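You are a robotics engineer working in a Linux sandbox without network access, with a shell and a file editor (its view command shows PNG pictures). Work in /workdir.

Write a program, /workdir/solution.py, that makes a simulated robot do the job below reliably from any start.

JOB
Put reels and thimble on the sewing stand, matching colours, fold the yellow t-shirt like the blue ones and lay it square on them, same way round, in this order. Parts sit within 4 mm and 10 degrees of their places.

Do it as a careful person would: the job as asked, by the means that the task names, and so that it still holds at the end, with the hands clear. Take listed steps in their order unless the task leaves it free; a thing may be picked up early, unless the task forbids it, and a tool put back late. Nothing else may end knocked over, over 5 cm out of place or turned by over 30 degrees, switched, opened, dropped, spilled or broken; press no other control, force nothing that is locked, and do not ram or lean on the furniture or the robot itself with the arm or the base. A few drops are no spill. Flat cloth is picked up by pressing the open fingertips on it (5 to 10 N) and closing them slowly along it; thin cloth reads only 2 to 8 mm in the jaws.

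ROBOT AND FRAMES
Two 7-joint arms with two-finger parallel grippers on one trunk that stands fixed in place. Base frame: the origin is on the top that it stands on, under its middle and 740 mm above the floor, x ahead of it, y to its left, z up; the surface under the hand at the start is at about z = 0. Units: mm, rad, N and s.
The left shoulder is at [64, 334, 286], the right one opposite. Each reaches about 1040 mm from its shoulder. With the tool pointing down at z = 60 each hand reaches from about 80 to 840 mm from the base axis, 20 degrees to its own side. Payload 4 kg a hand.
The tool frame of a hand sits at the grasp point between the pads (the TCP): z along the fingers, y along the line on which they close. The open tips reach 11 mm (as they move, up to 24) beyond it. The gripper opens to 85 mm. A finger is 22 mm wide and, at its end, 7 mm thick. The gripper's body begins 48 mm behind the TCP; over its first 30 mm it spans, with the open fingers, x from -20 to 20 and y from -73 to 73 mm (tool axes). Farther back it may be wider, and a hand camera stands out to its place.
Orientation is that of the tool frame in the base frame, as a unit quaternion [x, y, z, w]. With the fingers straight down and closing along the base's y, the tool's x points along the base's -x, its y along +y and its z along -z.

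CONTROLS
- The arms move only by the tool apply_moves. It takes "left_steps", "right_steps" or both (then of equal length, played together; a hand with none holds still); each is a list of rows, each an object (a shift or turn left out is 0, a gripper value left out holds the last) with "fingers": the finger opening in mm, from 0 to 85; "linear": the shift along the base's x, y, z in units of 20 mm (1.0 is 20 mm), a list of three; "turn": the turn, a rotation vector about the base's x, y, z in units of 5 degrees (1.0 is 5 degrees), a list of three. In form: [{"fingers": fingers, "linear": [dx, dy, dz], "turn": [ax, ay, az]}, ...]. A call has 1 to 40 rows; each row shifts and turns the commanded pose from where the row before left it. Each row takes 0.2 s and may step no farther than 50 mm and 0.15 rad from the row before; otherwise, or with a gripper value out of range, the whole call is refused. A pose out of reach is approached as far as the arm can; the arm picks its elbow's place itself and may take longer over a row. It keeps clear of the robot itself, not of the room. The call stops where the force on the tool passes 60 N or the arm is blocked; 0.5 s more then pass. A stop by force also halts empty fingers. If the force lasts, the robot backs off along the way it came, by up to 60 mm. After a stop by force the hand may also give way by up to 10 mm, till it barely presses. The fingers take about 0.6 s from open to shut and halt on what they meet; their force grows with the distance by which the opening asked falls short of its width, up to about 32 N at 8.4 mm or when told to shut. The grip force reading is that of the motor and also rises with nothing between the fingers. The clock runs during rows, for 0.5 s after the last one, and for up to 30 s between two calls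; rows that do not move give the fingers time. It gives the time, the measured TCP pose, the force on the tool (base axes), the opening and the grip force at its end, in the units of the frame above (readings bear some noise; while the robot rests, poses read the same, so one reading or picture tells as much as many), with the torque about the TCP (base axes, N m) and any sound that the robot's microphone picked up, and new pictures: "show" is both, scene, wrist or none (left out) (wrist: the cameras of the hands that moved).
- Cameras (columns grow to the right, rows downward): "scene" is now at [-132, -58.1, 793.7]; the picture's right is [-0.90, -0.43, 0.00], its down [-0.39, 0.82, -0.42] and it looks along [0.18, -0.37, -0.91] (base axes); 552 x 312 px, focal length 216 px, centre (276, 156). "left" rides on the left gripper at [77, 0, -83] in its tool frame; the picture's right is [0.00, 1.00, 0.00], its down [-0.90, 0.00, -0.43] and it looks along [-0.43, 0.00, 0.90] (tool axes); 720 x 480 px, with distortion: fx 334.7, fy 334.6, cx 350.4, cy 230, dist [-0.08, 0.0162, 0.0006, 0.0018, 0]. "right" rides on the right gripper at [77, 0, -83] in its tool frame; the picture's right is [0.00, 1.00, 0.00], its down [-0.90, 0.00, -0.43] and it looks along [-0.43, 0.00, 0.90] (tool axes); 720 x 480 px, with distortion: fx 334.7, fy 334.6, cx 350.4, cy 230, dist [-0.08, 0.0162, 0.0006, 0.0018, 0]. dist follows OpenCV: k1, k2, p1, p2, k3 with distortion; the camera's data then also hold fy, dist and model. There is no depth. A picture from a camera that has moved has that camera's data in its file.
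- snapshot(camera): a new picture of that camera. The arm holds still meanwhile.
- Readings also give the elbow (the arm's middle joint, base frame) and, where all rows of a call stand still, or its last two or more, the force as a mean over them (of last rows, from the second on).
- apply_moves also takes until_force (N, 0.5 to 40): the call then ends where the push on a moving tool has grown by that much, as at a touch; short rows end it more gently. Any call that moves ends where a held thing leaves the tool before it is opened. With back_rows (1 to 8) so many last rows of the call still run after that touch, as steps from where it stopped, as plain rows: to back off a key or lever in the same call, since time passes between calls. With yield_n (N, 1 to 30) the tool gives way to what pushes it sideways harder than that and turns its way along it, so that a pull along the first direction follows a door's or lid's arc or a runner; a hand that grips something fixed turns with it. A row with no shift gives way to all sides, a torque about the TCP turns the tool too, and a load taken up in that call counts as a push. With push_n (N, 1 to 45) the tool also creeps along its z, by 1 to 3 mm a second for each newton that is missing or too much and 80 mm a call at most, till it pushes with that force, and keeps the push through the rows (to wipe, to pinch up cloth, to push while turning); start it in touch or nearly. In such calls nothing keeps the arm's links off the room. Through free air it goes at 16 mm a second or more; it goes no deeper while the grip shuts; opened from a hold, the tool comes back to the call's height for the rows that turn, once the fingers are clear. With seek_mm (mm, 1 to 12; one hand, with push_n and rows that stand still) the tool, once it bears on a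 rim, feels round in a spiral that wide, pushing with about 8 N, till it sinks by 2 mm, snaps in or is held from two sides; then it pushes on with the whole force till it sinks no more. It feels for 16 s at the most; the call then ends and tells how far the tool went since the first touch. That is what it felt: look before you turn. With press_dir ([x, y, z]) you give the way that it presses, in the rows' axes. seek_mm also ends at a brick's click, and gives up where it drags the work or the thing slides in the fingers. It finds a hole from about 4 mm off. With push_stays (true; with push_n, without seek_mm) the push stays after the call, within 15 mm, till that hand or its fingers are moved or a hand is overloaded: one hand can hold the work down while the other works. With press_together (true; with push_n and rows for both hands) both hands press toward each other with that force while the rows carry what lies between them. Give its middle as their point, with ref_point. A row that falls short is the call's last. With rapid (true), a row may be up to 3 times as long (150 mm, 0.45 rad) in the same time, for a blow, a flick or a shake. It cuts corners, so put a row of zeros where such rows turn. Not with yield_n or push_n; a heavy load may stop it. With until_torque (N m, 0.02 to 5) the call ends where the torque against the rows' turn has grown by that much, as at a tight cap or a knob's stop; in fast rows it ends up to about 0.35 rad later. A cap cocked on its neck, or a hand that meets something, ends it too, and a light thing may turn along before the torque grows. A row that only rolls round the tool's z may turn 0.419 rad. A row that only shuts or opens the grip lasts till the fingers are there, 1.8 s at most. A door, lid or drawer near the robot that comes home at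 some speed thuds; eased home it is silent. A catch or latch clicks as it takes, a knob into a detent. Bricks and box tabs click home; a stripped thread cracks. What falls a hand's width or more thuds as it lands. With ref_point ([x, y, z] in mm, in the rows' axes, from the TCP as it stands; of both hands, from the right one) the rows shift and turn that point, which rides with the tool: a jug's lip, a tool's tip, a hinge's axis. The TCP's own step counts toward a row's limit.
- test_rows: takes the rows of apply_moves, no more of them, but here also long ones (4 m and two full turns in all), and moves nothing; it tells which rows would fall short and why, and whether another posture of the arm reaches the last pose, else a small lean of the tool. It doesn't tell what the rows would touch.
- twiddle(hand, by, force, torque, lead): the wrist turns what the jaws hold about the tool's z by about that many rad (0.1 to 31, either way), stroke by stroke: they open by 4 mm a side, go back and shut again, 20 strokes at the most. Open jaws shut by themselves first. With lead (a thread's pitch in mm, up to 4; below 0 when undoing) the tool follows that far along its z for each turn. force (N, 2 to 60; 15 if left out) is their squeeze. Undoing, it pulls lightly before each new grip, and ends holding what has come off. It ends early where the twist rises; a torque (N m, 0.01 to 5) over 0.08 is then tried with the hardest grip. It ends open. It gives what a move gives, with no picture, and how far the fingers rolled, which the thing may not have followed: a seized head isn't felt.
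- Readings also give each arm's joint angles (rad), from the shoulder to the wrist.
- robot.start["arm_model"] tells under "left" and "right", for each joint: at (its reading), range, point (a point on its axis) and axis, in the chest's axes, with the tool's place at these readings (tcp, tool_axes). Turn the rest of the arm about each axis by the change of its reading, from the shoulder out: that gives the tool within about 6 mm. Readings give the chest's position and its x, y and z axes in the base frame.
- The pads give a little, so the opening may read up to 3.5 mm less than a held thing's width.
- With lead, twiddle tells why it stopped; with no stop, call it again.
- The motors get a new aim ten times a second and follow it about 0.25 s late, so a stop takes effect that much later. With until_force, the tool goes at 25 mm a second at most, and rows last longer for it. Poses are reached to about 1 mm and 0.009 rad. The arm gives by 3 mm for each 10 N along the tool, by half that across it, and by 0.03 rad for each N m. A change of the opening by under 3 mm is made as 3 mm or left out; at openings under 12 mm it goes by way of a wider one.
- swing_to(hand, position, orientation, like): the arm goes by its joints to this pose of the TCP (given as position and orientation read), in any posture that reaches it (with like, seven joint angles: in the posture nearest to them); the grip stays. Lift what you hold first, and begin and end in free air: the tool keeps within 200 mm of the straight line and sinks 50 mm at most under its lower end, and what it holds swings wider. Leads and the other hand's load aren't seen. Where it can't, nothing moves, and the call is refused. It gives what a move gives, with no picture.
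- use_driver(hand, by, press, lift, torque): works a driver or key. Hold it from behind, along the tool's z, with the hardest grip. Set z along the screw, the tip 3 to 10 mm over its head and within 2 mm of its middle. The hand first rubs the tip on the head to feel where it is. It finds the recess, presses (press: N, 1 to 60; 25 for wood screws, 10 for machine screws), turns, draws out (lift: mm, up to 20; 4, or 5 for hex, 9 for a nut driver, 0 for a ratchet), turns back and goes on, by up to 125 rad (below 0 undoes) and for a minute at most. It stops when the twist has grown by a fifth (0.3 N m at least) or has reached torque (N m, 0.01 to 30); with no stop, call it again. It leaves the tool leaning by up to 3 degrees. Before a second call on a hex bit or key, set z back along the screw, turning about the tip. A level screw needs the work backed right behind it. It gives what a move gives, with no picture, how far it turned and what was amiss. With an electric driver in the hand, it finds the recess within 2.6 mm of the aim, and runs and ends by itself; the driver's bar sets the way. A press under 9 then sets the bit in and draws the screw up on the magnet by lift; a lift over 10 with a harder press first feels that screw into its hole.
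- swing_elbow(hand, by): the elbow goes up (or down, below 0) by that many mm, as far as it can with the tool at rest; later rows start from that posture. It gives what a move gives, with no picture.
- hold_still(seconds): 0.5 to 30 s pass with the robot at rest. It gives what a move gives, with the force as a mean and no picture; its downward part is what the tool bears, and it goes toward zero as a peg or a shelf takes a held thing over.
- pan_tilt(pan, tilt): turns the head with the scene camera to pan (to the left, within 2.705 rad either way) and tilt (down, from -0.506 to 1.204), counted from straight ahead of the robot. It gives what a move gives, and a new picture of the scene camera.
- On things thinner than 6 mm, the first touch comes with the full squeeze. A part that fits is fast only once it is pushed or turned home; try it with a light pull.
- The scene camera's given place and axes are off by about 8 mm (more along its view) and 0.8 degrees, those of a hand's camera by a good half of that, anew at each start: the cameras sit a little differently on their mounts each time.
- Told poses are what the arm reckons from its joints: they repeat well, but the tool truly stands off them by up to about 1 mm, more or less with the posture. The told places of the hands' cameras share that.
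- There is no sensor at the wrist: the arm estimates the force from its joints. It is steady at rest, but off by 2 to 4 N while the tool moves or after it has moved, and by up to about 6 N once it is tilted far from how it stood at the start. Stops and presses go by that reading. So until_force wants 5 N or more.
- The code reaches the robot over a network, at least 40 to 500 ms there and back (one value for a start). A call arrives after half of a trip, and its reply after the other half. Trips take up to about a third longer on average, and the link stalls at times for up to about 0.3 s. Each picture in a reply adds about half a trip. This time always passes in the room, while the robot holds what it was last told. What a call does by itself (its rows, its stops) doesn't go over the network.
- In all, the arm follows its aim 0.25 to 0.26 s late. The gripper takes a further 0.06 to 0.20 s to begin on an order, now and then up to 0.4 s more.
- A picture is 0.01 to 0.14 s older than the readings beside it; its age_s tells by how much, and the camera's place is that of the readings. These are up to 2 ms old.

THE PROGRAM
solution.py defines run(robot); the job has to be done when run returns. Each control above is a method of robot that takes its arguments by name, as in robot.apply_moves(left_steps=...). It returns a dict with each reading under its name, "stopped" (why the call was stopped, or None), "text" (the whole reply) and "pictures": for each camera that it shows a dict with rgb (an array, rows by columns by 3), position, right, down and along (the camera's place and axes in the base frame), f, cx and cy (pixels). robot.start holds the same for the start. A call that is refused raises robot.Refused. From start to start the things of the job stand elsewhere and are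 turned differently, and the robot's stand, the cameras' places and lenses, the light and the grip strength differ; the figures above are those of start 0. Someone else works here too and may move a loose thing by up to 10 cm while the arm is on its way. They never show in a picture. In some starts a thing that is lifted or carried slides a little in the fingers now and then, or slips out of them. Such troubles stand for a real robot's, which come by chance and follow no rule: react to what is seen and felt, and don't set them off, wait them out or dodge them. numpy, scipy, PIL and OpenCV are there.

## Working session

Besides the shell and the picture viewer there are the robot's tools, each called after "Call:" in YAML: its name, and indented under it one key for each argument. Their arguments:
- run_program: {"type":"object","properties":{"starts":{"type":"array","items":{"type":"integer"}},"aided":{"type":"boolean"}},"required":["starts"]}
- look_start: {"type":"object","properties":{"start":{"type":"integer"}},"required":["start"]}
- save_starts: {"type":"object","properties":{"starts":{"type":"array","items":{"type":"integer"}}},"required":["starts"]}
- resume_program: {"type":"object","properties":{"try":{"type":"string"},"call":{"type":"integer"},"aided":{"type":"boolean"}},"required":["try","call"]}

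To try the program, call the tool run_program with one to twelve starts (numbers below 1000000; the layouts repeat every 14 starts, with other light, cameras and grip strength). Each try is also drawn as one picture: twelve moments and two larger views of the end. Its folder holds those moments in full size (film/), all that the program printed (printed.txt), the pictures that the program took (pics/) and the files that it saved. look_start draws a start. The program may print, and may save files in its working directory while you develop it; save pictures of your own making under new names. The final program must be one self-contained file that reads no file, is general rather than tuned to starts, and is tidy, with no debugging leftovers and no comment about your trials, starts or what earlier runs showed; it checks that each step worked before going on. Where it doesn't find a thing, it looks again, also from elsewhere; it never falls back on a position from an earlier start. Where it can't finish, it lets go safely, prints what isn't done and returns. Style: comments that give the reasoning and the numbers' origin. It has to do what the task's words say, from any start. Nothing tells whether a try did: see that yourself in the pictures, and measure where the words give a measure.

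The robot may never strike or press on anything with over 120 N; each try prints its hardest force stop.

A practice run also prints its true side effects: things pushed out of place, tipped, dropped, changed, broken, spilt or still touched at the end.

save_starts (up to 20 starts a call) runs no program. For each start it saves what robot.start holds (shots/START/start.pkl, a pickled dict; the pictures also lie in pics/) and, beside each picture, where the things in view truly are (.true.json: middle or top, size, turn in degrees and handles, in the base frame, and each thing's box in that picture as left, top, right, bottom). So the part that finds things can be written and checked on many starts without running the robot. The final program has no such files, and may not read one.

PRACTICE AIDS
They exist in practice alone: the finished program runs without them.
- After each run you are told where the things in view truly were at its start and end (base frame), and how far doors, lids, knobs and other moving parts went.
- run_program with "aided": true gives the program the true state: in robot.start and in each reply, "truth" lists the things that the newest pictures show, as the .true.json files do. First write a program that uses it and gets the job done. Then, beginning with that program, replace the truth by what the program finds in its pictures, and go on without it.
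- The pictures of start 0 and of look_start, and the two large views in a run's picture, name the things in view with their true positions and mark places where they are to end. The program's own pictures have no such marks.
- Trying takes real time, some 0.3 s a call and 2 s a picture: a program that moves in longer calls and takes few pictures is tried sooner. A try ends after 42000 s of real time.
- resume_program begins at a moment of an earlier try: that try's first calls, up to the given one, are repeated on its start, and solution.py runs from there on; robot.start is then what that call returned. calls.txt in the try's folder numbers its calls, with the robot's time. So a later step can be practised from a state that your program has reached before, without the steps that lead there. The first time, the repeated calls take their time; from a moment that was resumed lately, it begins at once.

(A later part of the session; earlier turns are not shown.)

```bash
cd /workdir && cat src/f_parts.py; cat tools/mk.sh tools/ptest.py tools/dryc.py; cat /tmp/dry2.sh
```

```text
# ---------------------------------------------------------------- reels and thimble

LEANS = (0, -0.2, 0.2, -0.35, 0.4, 0.55, 0.7)   # close to its own foot an arm can only come in leaning
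# A quarter turn that starts at this lean keeps both camera and wrist 30 mm over the top.
TIPPING_LEAN = -0.6
CARRY = POST_TOP + 22               # height of a carried part's foot; it may slide 20 mm in the fingers


def grip_reach(height, lean):
    """How far beyond the TCP a part's middle sits when the 22 mm wide fingertips stay 2.5 mm over its foot."""
    return finger_reach(25) - (height / 2 - 2.5 - 11 * np.sin(abs(lean))) / np.cos(lean)


def best_yaw(body, hand, centre, lean, reach, fingers):
    """The cost of the easiest way round to hold a round part at a place, and that grip."""
    keys = [Key(centre, leaning(yaw, lean), fingers, EXACT, reach) for yaw in YAWS]
    return cheapest((grip_cost(body, hand, key), key) for key in keys)


def held_pose(view, R, part):
    """Where a part sits in the fingers, which let it slide and swing only in their own plane."""
    def poses(trials):
        return (part.centre + trials[:, :1] * R[:, 0] + trials[:, 1:2] * R[:, 2],
                Rot.from_rotvec(trials[:, 2:] * R[:, 1]).apply(part.axis))

    def score(trials):
        doubt = 0.012 if part.name == "thimble" else 0.002  # the gleam on brass has edges of its own
        return (edge_strength(view, part_edges(view, part.name, *poses(trials), 0.9), True)
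                - doubt * np.minimum(norm(trials * (1, 1, 30)), 12))

    trials = combinations(np.arange(-8, 8.1, 0.7), np.arange(-4, 18.1, 0.7), np.arange(-0.36, 0.37, 0.06))
    best = climb(score, trials[score(trials).argmax()], (1, 1, 0.07))[0]
    return Part(part.name, *(a[0] for a in poses(best[None])))


class Sewing:
    """Puts each reel on the pin of its colour, then the thimble on the post."""

    def __init__(self, scene, views):
        self.scene, self.body, self.table = scene, scene.body, scene.table
        self.stand = find_stand(views, self.table)
        self.glimpsed = [p.centre for p in upright_parts(views, self.table)]
        self.parts, self.lost = {}, {}
        self.hand = self.origin = self.width = None

    # ---- knowing where things are

    def name_parts(self):
        """The survey shows the reels from above and to 1 cm; their threads need a closer look from aside."""
        def off_stand(point):
            return norm(at(point - self.stand.middle)) > STAND_RADIUS + 8

        while self.glimpsed:
            spot = self.glimpsed.pop()
            if off_stand(spot) and all(norm(p.centre - spot) > 18 for p in self.parts.values()):
                found = upright_parts([self.scene.look_at(spot, 0.5, 290)], self.table, spot)
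                self.parts.update((p.name, p) for p in found if p.name != "reel" and off_stand(p.centre))

    def note_room(self, wanted=None):
        things = [(*p.centre[:2], size(p.name)[0] / 2, size(p.name)[1]) for p in self.parts.values() if p.name != wanted]
        things += [(*seat[:2], REEL_RADIUS, DECK + REEL_HEIGHT) for seat in self.stand.seats.values()]
        things += [(*self.stand.middle[:2], r, z) for r, z in ((STAND_RADIUS, DECK), (THIMBLE_RADIUS, POST_TOP + 5))]
        self.body.room.things["sewing"] = things

    def goal(self, name):
        """The middle of a part in its place; the thimble hangs on the post 6 mm under the post's top."""
        if name == "thimble":
            return at(self.stand.middle, POST_TOP - 6)
        return self.stand.seats[name] + REEL_HEIGHT / 2 * UP

    def missing(self, variant):
        """Finds the stand anew and gives the parts that are not in their places on it."""
        self.stand = self.stand or find_stand(self.scene.survey(variant), self.table)
        if self.stand:
            view = self.scene.look_at(self.stand.middle, 0.22, 260)
            self.stand = find_stand([view], self.table, self.stand.middle) or stand_again(view, self.stand)
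        if not self.stand:
            raise Trouble("the stand is not to be seen")
        self.note_room()
        names = []
        for name in (*THREADS, "thimble"):
            part = part_again(view, Part(name, self.goal(name), UP))
            top, kind = (ring(6, 9), YELLOW) if name == "thimble" else (ring(9, REEL_HEIGHT / 2), WOOD | BROWN)
            if not part or norm(part.centre - self.goal(name)) > 4 or share([view], part.centre + top, kind) < 0.7:
                names.append(name)
        return names

    def search(self, name, variant):
        """Finds a part anew in whatever pose it lies: about where it was lost, else anywhere on the top."""
        def spots():
            if name in self.lost:
                yield self.lost.pop(name)
            yield from peaks(*likely_poses(self.scene.survey(variant), self.table, self.stand, name), 0.12, 150)[:3]

        for spot in spots():
            for _ in range(2):  # far off the middle of the pictures the pose is too rough
                views = [self.scene.look_at(at(spot, 15), 0.5, 280)]
                views.append(self.scene.look_at(at(spot, 15), 0.5, 280, bearing(views[0].eye - spot[:3]) + vec(2, -2)))
                part = stray_part(views, self.table, self.stand, name, spot)
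                if not part or norm(part.centre[:2] - spot[:2]) < 90:
                    break
                spot = part.centre
            if part:
                return self.way_round(part) if name == "thimble" else part
        raise Trouble(f"the {name} part is not to be seen")

    def way_round(self, thimble):
        """Points the thimble's axis to its dome: the other end shows its dark inside."""
        def light(end):
            spot = thimble.centre + THIMBLE_HEIGHT / 2 * end
            view = self.scene.look_at(spot, 0.2, 200) if end[2] > 0.7 else self.scene.look_at(spot, 0.75, 220, [bearing(end)])
            disc = spot + np.vstack([ring(2), ring(5)]) @ facing(view, spot, end)
            return np.median(sample(view.colour, view.project(disc))[:, 2])

        # From above, the dome is at least as bright as the top, and the inside half as bright at most.
        other = np.log(0.7) if thimble.axis[2] > 0.7 else light(-thimble.axis)
        return thimble._replace(axis=thimble.axis * np.sign(light(thimble.axis) - other))

    # ---- handling

    def holding(self):
        return abs(self.body.opening(self.hand) + 2 - self.width) < 4  # the pads give by about 2 mm

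    def pick(self, part, take):
        """Takes a part up after a last look from just above; gives it as it sits in the tool frame."""
        body, hand = self.body, self.hand
        view = self.scene.look_from(hand, take._replace(p=take.p + 70 * UP), take._replace(p=take.p + 45 * UP))
        seen = part_again(view, part)
        if not seen or (part.name in THREADS and thread_colour(view, seen) not in (None, part.name)):
            raise Trouble(f"the {part.name} part is not where it was")
        way = seen.centre - body.position(hand, take.reach)
        body.shift({hand: at(way)})
        body.shift({hand: way[2] * UP}, step=5, until_force=10)
        self.width, R = extent(part, take.R[:, 1]), body.axes(hand)
        if norm(body.position(hand, take.reach) - seen.centre) > 5:
            raise Trouble("the fingers met something on their way down")
        body.grip([hand], self.width - 10)
        if not self.holding():
            raise Trouble(f"the {part.name} part is not in the fingers")
        held = Part(part.name, (seen.centre - body.position(hand)) @ R * (1, 0, 1), part.axis @ R)
        self.origin = Key(body.position(hand), R, take.fingers, EXACT)
        body.shift({hand: (CARRY + extent(part, UP) / 2 - seen.centre[2]) * UP}, step=30)
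        return held

    def set_down(self, put):
        body, hand = self.body, self.hand
        over = put._replace(fingers=None)
        body.travel(hand, over._replace(p=put.p + CARRY * UP), over._replace(p=put.p + 22 * UP))
        body.shift({hand: (put.p - body.position(hand, put.reach))[2] * UP}, step=4, until_force=7)
        self.let_go(put.fingers)

    def let_go(self, opening):
        body, hand = self.body, self.hand
        body.grip([hand], *np.minimum((body.opening(hand) + 5, opening), 85))
        self.origin = None
        body.shift({hand: max(140 - body.position(hand)[2], 1) * UP}, step=25)

    def tip(self, part):
        """Turns a fallen part toward upright by a quarter; from a cramped place it is only moved into the open."""
        body, plans = self.body, []
        for hand in HANDS:
            for quarter, yaw in enumerate(bearing(part.axis) + YAWS[::4]):
                turns = part.axis[2] < -0.7 or quarter == 0 or (quarter == 2 and part.name in THREADS)
                for lean in LEANS + (TIPPING_LEAN,) * int(turns):
                    R = leaning(yaw, lean)
                    take = Key(part.centre, R, extent(part, R[:, 1]) + 14, EXACT, grip_reach(extent(part, UP), lean))
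                    plans.append((grip_cost(body, hand, take) + (lean != TIPPING_LEAN) * (1 + abs(lean)), hand, lean, quarter, take))
        _, self.hand, lean, quarter, take = cheapest(plans)
        spot = self.scene.open_spot(self.hand, part.centre)
        if lean == TIPPING_LEAN:
            height = sum(size(part.name)) - extent(part, UP)
            take = take._replace(reach=max(take.reach, grip_reach(height, lean + np.pi / 2)))
            put = best_yaw(body, self.hand, at(spot, height / 2), lean + np.pi / 2, take.reach, take.fingers)[1]
        else:
            put = best_yaw(body, self.hand, at(spot, extent(part, UP) / 2), TIPPING_LEAN, take.reach, take.fingers)[1]
            put = put._replace(R=leaning(bearing(put.R[:, 0]) + quarter * np.pi / 2, lean))
        body.make_way(self.hand, [take, put])
        self.pick(part, take)
        self.set_down(put)

    def seat(self, part):
        """Takes an upright part to its place."""
        body, (width, height), plans = self.body, size(part.name), []
        for lean in LEANS:
            for hand in sorted(HANDS, key=lambda h: norm(body.arm[h].shoulder - self.stand.middle)):
                if not plans or cheapest(plans)[0] > 0.25 + 3 * lean ** 2:
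                    cost, take = best_yaw(body, hand, part.centre, lean, grip_reach(height, lean), width + 22)
                    more, put = best_yaw(body, hand, self.goal(part.name), lean, take.reach, width + 12)
                    plans.append((cost + more + 3 * lean ** 2, hand, take, put))
        _, self.hand, take, put = cheapest(plans)
        body.make_way(self.hand, [take, put])
        held = self.pick(part, take)
        body.travel(self.hand, put._replace(p=at(put.p, CARRY + height / 2), fingers=None))
        for _ in range(4):
            held, home = self.insert(held)
            if home:
                return self.let_go(put.fingers)
            body.shift({self.hand: 15 * UP})
        raise Trouble(f"the {part.name} part does not go onto its place")

    def insert(self, held):
        """One go from just over the place.  Part and stand are measured in one picture, so its errors cancel."""
        body, hand, name = self.body, self.hand, held.name
        view, tcp, R = self.scene.eyes.look(hand), body.position(hand), body.axes(hand)
        (width, height), top = size(name), POST_TOP if name == "thimble" else PIN_TOP
        part = held_pose(view, R, Part(name, tcp + R @ held.centre, R @ held.axis))
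        held = Part(name, (part.centre - tcp) @ R, part.axis @ R)
        if not self.holding() or (name in THREADS and thread_colour(view, part) not in (None, name)):
            raise Trouble(f"the fingers do not hold the {name} part")
        view.cover(part.centre + np.vstack([ring(width / 2 + 1, z) for z in (-height / 2, height)]))
        stand = stand_again(view, self.stand)
        if not stand:
            raise Trouble("the stand is not where it was")
        self.stand, depth = stand, top + height / 2 - self.goal(name)[2]

        def way():
            return self.goal(name) - body.position(hand) - body.axes(hand) @ held.centre

        R = Rot.from_rotvec(np.cross(part.axis, UP)).as_matrix() @ R
        body.move({hand: Key(self.goal(name) + (depth + 5) * UP - R @ held.centre, R, None, EXACT)}, step=15)
        body.shift({hand: at(way())})
        body.shift({hand: (way()[2] - 1) * UP}, step=4, until_force=7)
        log('   DOWN', way())
        if -way()[2] > depth / 2 and self.holding():
            body.play({hand: [{}] * 2}, push_n=9, seek_mm=4, press_dir=[0, 0, -1])
            log('   SEEK', way())
        return held, -way()[2] < depth / 2  # from half way on it can only slide home

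    def fetch(self, name, variant):
        """One step for a part: onto the stand if it is upright, else toward upright.  Tells whether it is on."""
        self.note_room(name)
        part = self.parts.pop(name, None) or self.search(name, variant)
        if part.axis[2] > 0.7 and norm(part.centre - self.goal(name)) < 4:
            return True
        try:
            (self.seat if part.axis[2] > 0.7 else self.tip)(part)
        except Trouble:
            if self.origin and self.holding():
                self.body.unjam()
                self.set_down(self.origin)
            else:
                self.let_go(self.body.opening(self.hand) + 5)
            raise
        finally:
            self.lost[name] = self.body.position(self.hand)
        return part.axis[2] > 0.7

    def run(self):
        """Gives the parts that are not in their places at the end."""
        names, doubt, checked = [*THREADS, "thimble"], self.stand is None, False
        tries = dict.fromkeys(names, 0)
        for step in range(24):
            try:
                self.body.unjam()
                if doubt:
                    names, doubt, checked = self.missing(step), False, True
                self.name_parts()
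                name = next((name for name in names if tries[name] < 7), None)
                if not name and checked:
                    break
                doubt, checked = not name, False
                if name:
                    tries[name] += 1
                    if self.fetch(name, tries[name]):
                        names.remove(name)
            except Trouble as trouble:
                log('   TROUBLE', trouble)
                doubt = True
        return names
#!/bin/bash
# mk.sh exp files... : development build
cd /workdir; cat src/[a-y]_*.py src/z_dev.py "$@" > solution.py; python3 -m py_compile solution.py && echo built
"""ptest.py run tags starts... : what the Patch methods make of saved looks"""
import sys; A = sys.argv[1:]
exec(open('/workdir/tools/ortho.py').read().split("if __name__")[0]); T = []
_l = []; log = lambda *a: _l.append(' '.join(map(str, a)).strip())
cell = float(os.environ.get('CELL', 2.1)); half = vec(*eval(os.environ.get('HALF', '250,290')))
for s in A[2:]:
    for g in groups(f'/workdir/runs/{A[0]}_start{s}', A[1].split(',')):
        if os.environ.get('CALLS') and str(g[0][3]['call']) not in os.environ['CALLS'].split(','): continue
        V = [getview(r) for r in g]; _l.clear(); t0 = time.time()
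        try: p = Patch(V, np.mean([v.ground(vec(350, 200)) for v in V[:2]], 0), YELLOW, brink=g[0][3].get('brink', np.inf))
        except Trouble as e: print(s, e); continue
        pose, face = p.collar(); hv = p.halved(pose) if face > 0 else None; w = p.waist(); cf = p.cuffs(pose)
        pl, im = picture(V, p.middle, half, cell); im = im[::-1].copy()
        px = lambda P: np.int32(pl.cells(np.asarray(P)) * (1, -1) + (0, len(im) - 1))
        if face: 
            cv2.polylines(im, [px(placed(COLLAR, pose))], False, (255, 0, 0) if face > 0 else (0, 0, 255))
            if not w and not hv:
                for c in cf: cv2.circle(im, tuple(px(c)), 3, (255, 0, 255), -1)
        if w:
            cv2.polylines(im, [px(placed(SKIRT, w[0]))], False, (0, 255, 0))
            for c in placed(w[1], w[0]): cv2.circle(im, tuple(px(c)), 3, (0, 128, 0), -1)
        if hv: cv2.polylines(im, [px(placed([(-89, 0, 0), (-89, -hv[1], 0), (89, -hv[1], 0), (89, 0, 0)], hv[0]))], False, (0, 255, 255))
        t = g[-1][3]['truth'].get('yellow t-shirt')
        if t:
            for k, c in zip('0123N', t['own_corners'] + [t['neck']]): text(im, k, px(vec(*c)) + (-4, 4), (255, 120, 255))
        print(s, g[0][3]['call'], face, *_l, round(time.time() - t0, 1)); T.append(text(im, f"{s} {g[0][2]} #{g[0][3]['call']} f{face}"))
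grid(T, int(os.environ.get('COLS', 6)))
"""dry run of the cloth moves with a made-up shirt"""
exec(open('/workdir/tools/lib.py').read()); exec(open('/workdir/tools/fake.py').read()); exec(open('/workdir/tools/wdraw.py').read())
W = pickle.load(open('/workdir/tools/worlds.pkl', 'rb')); T = []
if not os.environ.get('LOG'): log = lambda *a: None
PRM.update(eval(os.environ.get('PRM', '{}')))
class P2:
    def __init__(s, views, middle, kind, *a): s.points = END[0] + ring(3)
    def depth(s, p): return p[:, 0] * 0 + 40
    def inner(s, d): return s.points
Patch = P2; END = [0]
FULL = np.vstack([mirrored((52, 11), (150, -39), (245, -99), (205, -165)), [(160, -171, 0), (155, -209, 0), (-155, -209, 0), (-160, -171, 0)]])
for arg in sys.argv[1:]:
    s, v = map(int, arg.split(':')); w = W[s]; f = Fake(s); t0 = time.time()
    rp = f.reply; f.reply = lambda text='': dict(rp(text), pictures={} if os.environ.get('LOG') == '2' else {h: None for h in HANDS})
    sc = Scene.__new__(Scene); b = sc.body = Body(f); sc.eyes = Eyes.__new__(Eyes); sc.eyes.view = lambda *a: None
    sc.table = tb = Table.__new__(Table); tb.edges, tb.walls, tb.middle = w['edges'], w['walls'], at(w['edges'].mean(0))
    b.room.low, b.room.high = tb.walls; b.room.things = dict(w['things']); f.room = b.room
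    b.room.things['stand'] = [(*w['things']['stand'][0][:2], 72, 90)]
    sc.survey(); f.t = 0; f.bad = []
    if os.environ.get('LOG'):
        cl = b.call
        def call(c, **k):
            r = cl(c, **k); who = [x.name for x in traceback.extract_stack() if x.name not in ('call', 'play', 'move', 'shift', 'grip', 'travel', 'raise_elbow')][-1]
            print(c[:5], who, len(k.get('left_steps', k.get('right_steps', []))), round(f.t), *[f'{np.int_(b.position(h)).tolist()} {np.round(b.joints(h), 1).tolist()}'.replace(', ', ',') for h in HANDS], r['text'][6:].replace('\n', ' ')); return r
        b.call = call
    sc.cloth = {'shirt': np.mean(w['things']['shirt'], 0)}; F = Folding(sc)
    F.note_pile(w['pile'].copy()); heap = F.roughly('shirt'); im, px = draw_world(dict(w, things=b.room.things))
    def poly(P, c): cv2.polylines(im, [np.int32([px(p) for p in P])], True, c)
    LAY = []; lay = F.pair.lay; F.pair.lay = lambda r, L: (LAY.append(L), lay(r, L))
    tr = F.trail
    def trail(hand, length): END[0] = F.lane - SIDE[hand] * (20 if length < 400 else 220) * Y; return tr(hand, length)
    F.trail = trail
    def stretch():
        b.move(F.pair.keys([F.aloft(252 if not LAY else 238)])); return 500
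    F.stretch = stretch
    def stage(n):
        print(' ', n, round(f.t), *f.bad, end=';'); f.bad = []
    print(arg, end='')
    try:
        sc.look_at(at(placed((0, -103, 0), F.pile), 42), 0, 400, aims=(.2, .2)); sc.overlook(heap); F.find_lane(); poly([F.lane + 230 * Y, F.lane - 230 * Y], (0, 0, 0)); END[0] = heap
        h = F.grab(P2(0, 0, 0)); stage('grab'); F.spread(h); stage('spread')
        L = LAY[-1]; u = unit(at(L[-1] - L[0])); sd = (1, -1)[v % 2]; vv = np.cross(UP, u) * sd; m = at(L[-1]); cut = 0.8 * (L[-2][2] - 25)
        poly([m + 255 * vv, m - 255 * vv, m - 110 * vv - (280 - cut) * u, m + 90 * vv - (220 - cut) * u], (255, 255, 0))
        tips = sorted([m + 235 * vv, m - 130 * vv - (270 - cut) * u], key=lambda p: -p[1])
        sc.overlook(F.spots['shirt']); F.flatten(dict(zip(HANDS, tips[::(1, -1)[v // 2]])), m - 120 * u); stage('flatten')
        L = LAY[-1]; u = unit(at(L[-1] - L[0])); hem = vec(*(at(L[-1]) - 325 * u)[:2], bearing(u) - np.pi / 2); poly(placed(np.vstack([SKIRT, [(-158, 260, 0), (-245, 325, 0), (245, 325, 0), (158, 260, 0)]]), hem), (0, 255, 255))
        sc.overlook(F.spots['shirt'])
        if hem[0] > F.brink: sc.look_at(vec(F.brink + 20, hem[1], -40), 0.85, 330, [0]); stage('out')
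        F.halve(hem, np.array([(-145, 194, 0), (145, 194, 0)], float)); stage('halve')
        L = LAY[-1]; u = unit(at(L[0] - L[-1])); pose = vec(*(at(L[-1]) + 211 * u)[:2], bearing(u) - np.pi / 2); poly(placed(FULL, pose), (255, 0, 255))
        sc.overlook(F.spots['shirt']); sc.look_at(at(placed((0, -103, 0), F.pile), 42), 0, 400, aims=(.2, .2)); F.finish(pose, 209); stage('finish'); L = LAY[-1]
        for h, c in zip(HANDS, ((255, 0, 0), (0, 255, 0))): cv2.circle(im, px(ends(L[-1], h)), 4, c, -1)
    except Trouble as e: stage('TROUBLE ' + str(e))
    print(' cpu', round(time.time() - t0)); T.append(text(im[:, 60:], arg))
grid(T, 5 if len(T) != 12 else 4)
cd /workdir; a=("$@"); n=$(( (${#a[@]} + 1) / 2 ))
(LOG=1 python3 tools/dryc.py "${a[@]:0:n}" > /tmp/d1.txt 2>&1; cp pics/m.png /tmp/d1.png) & 
(sed 's#^grid(T, \(.*\))$#grid(T, 5, "/tmp/d2.png")#' tools/dryc.py > /tmp/dryc2.py; LOG=1 python3 /tmp/dryc2.py "${a[@]:n}" > /tmp/d2.txt 2>&1); wait
cat /tmp/d1.txt /tmp/d2.txt | python3 -c "
import sys,re
for l in sys.stdin:
    m = re.match(r'(\d+:\d)', l)
    if m: print('\n'+m.group(1), end=' ')
    if 'CHOSEN' in l: print('C'+l.split('CHOSEN')[1].strip(), end=' ')
    if 'SITE' in l: print('S'+l.split(']',1)[1].split('0.    0. ]')[0].replace('  ',' ').strip(), end=' ')
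    m = re.match(r'\s+((grab|spread|flatten|out|halve|finish|TROUBLE)[^;]*);', l)
    if m: print('|', m.group(1), end=' ')
    if 'Error' in l: print(l)
"
```

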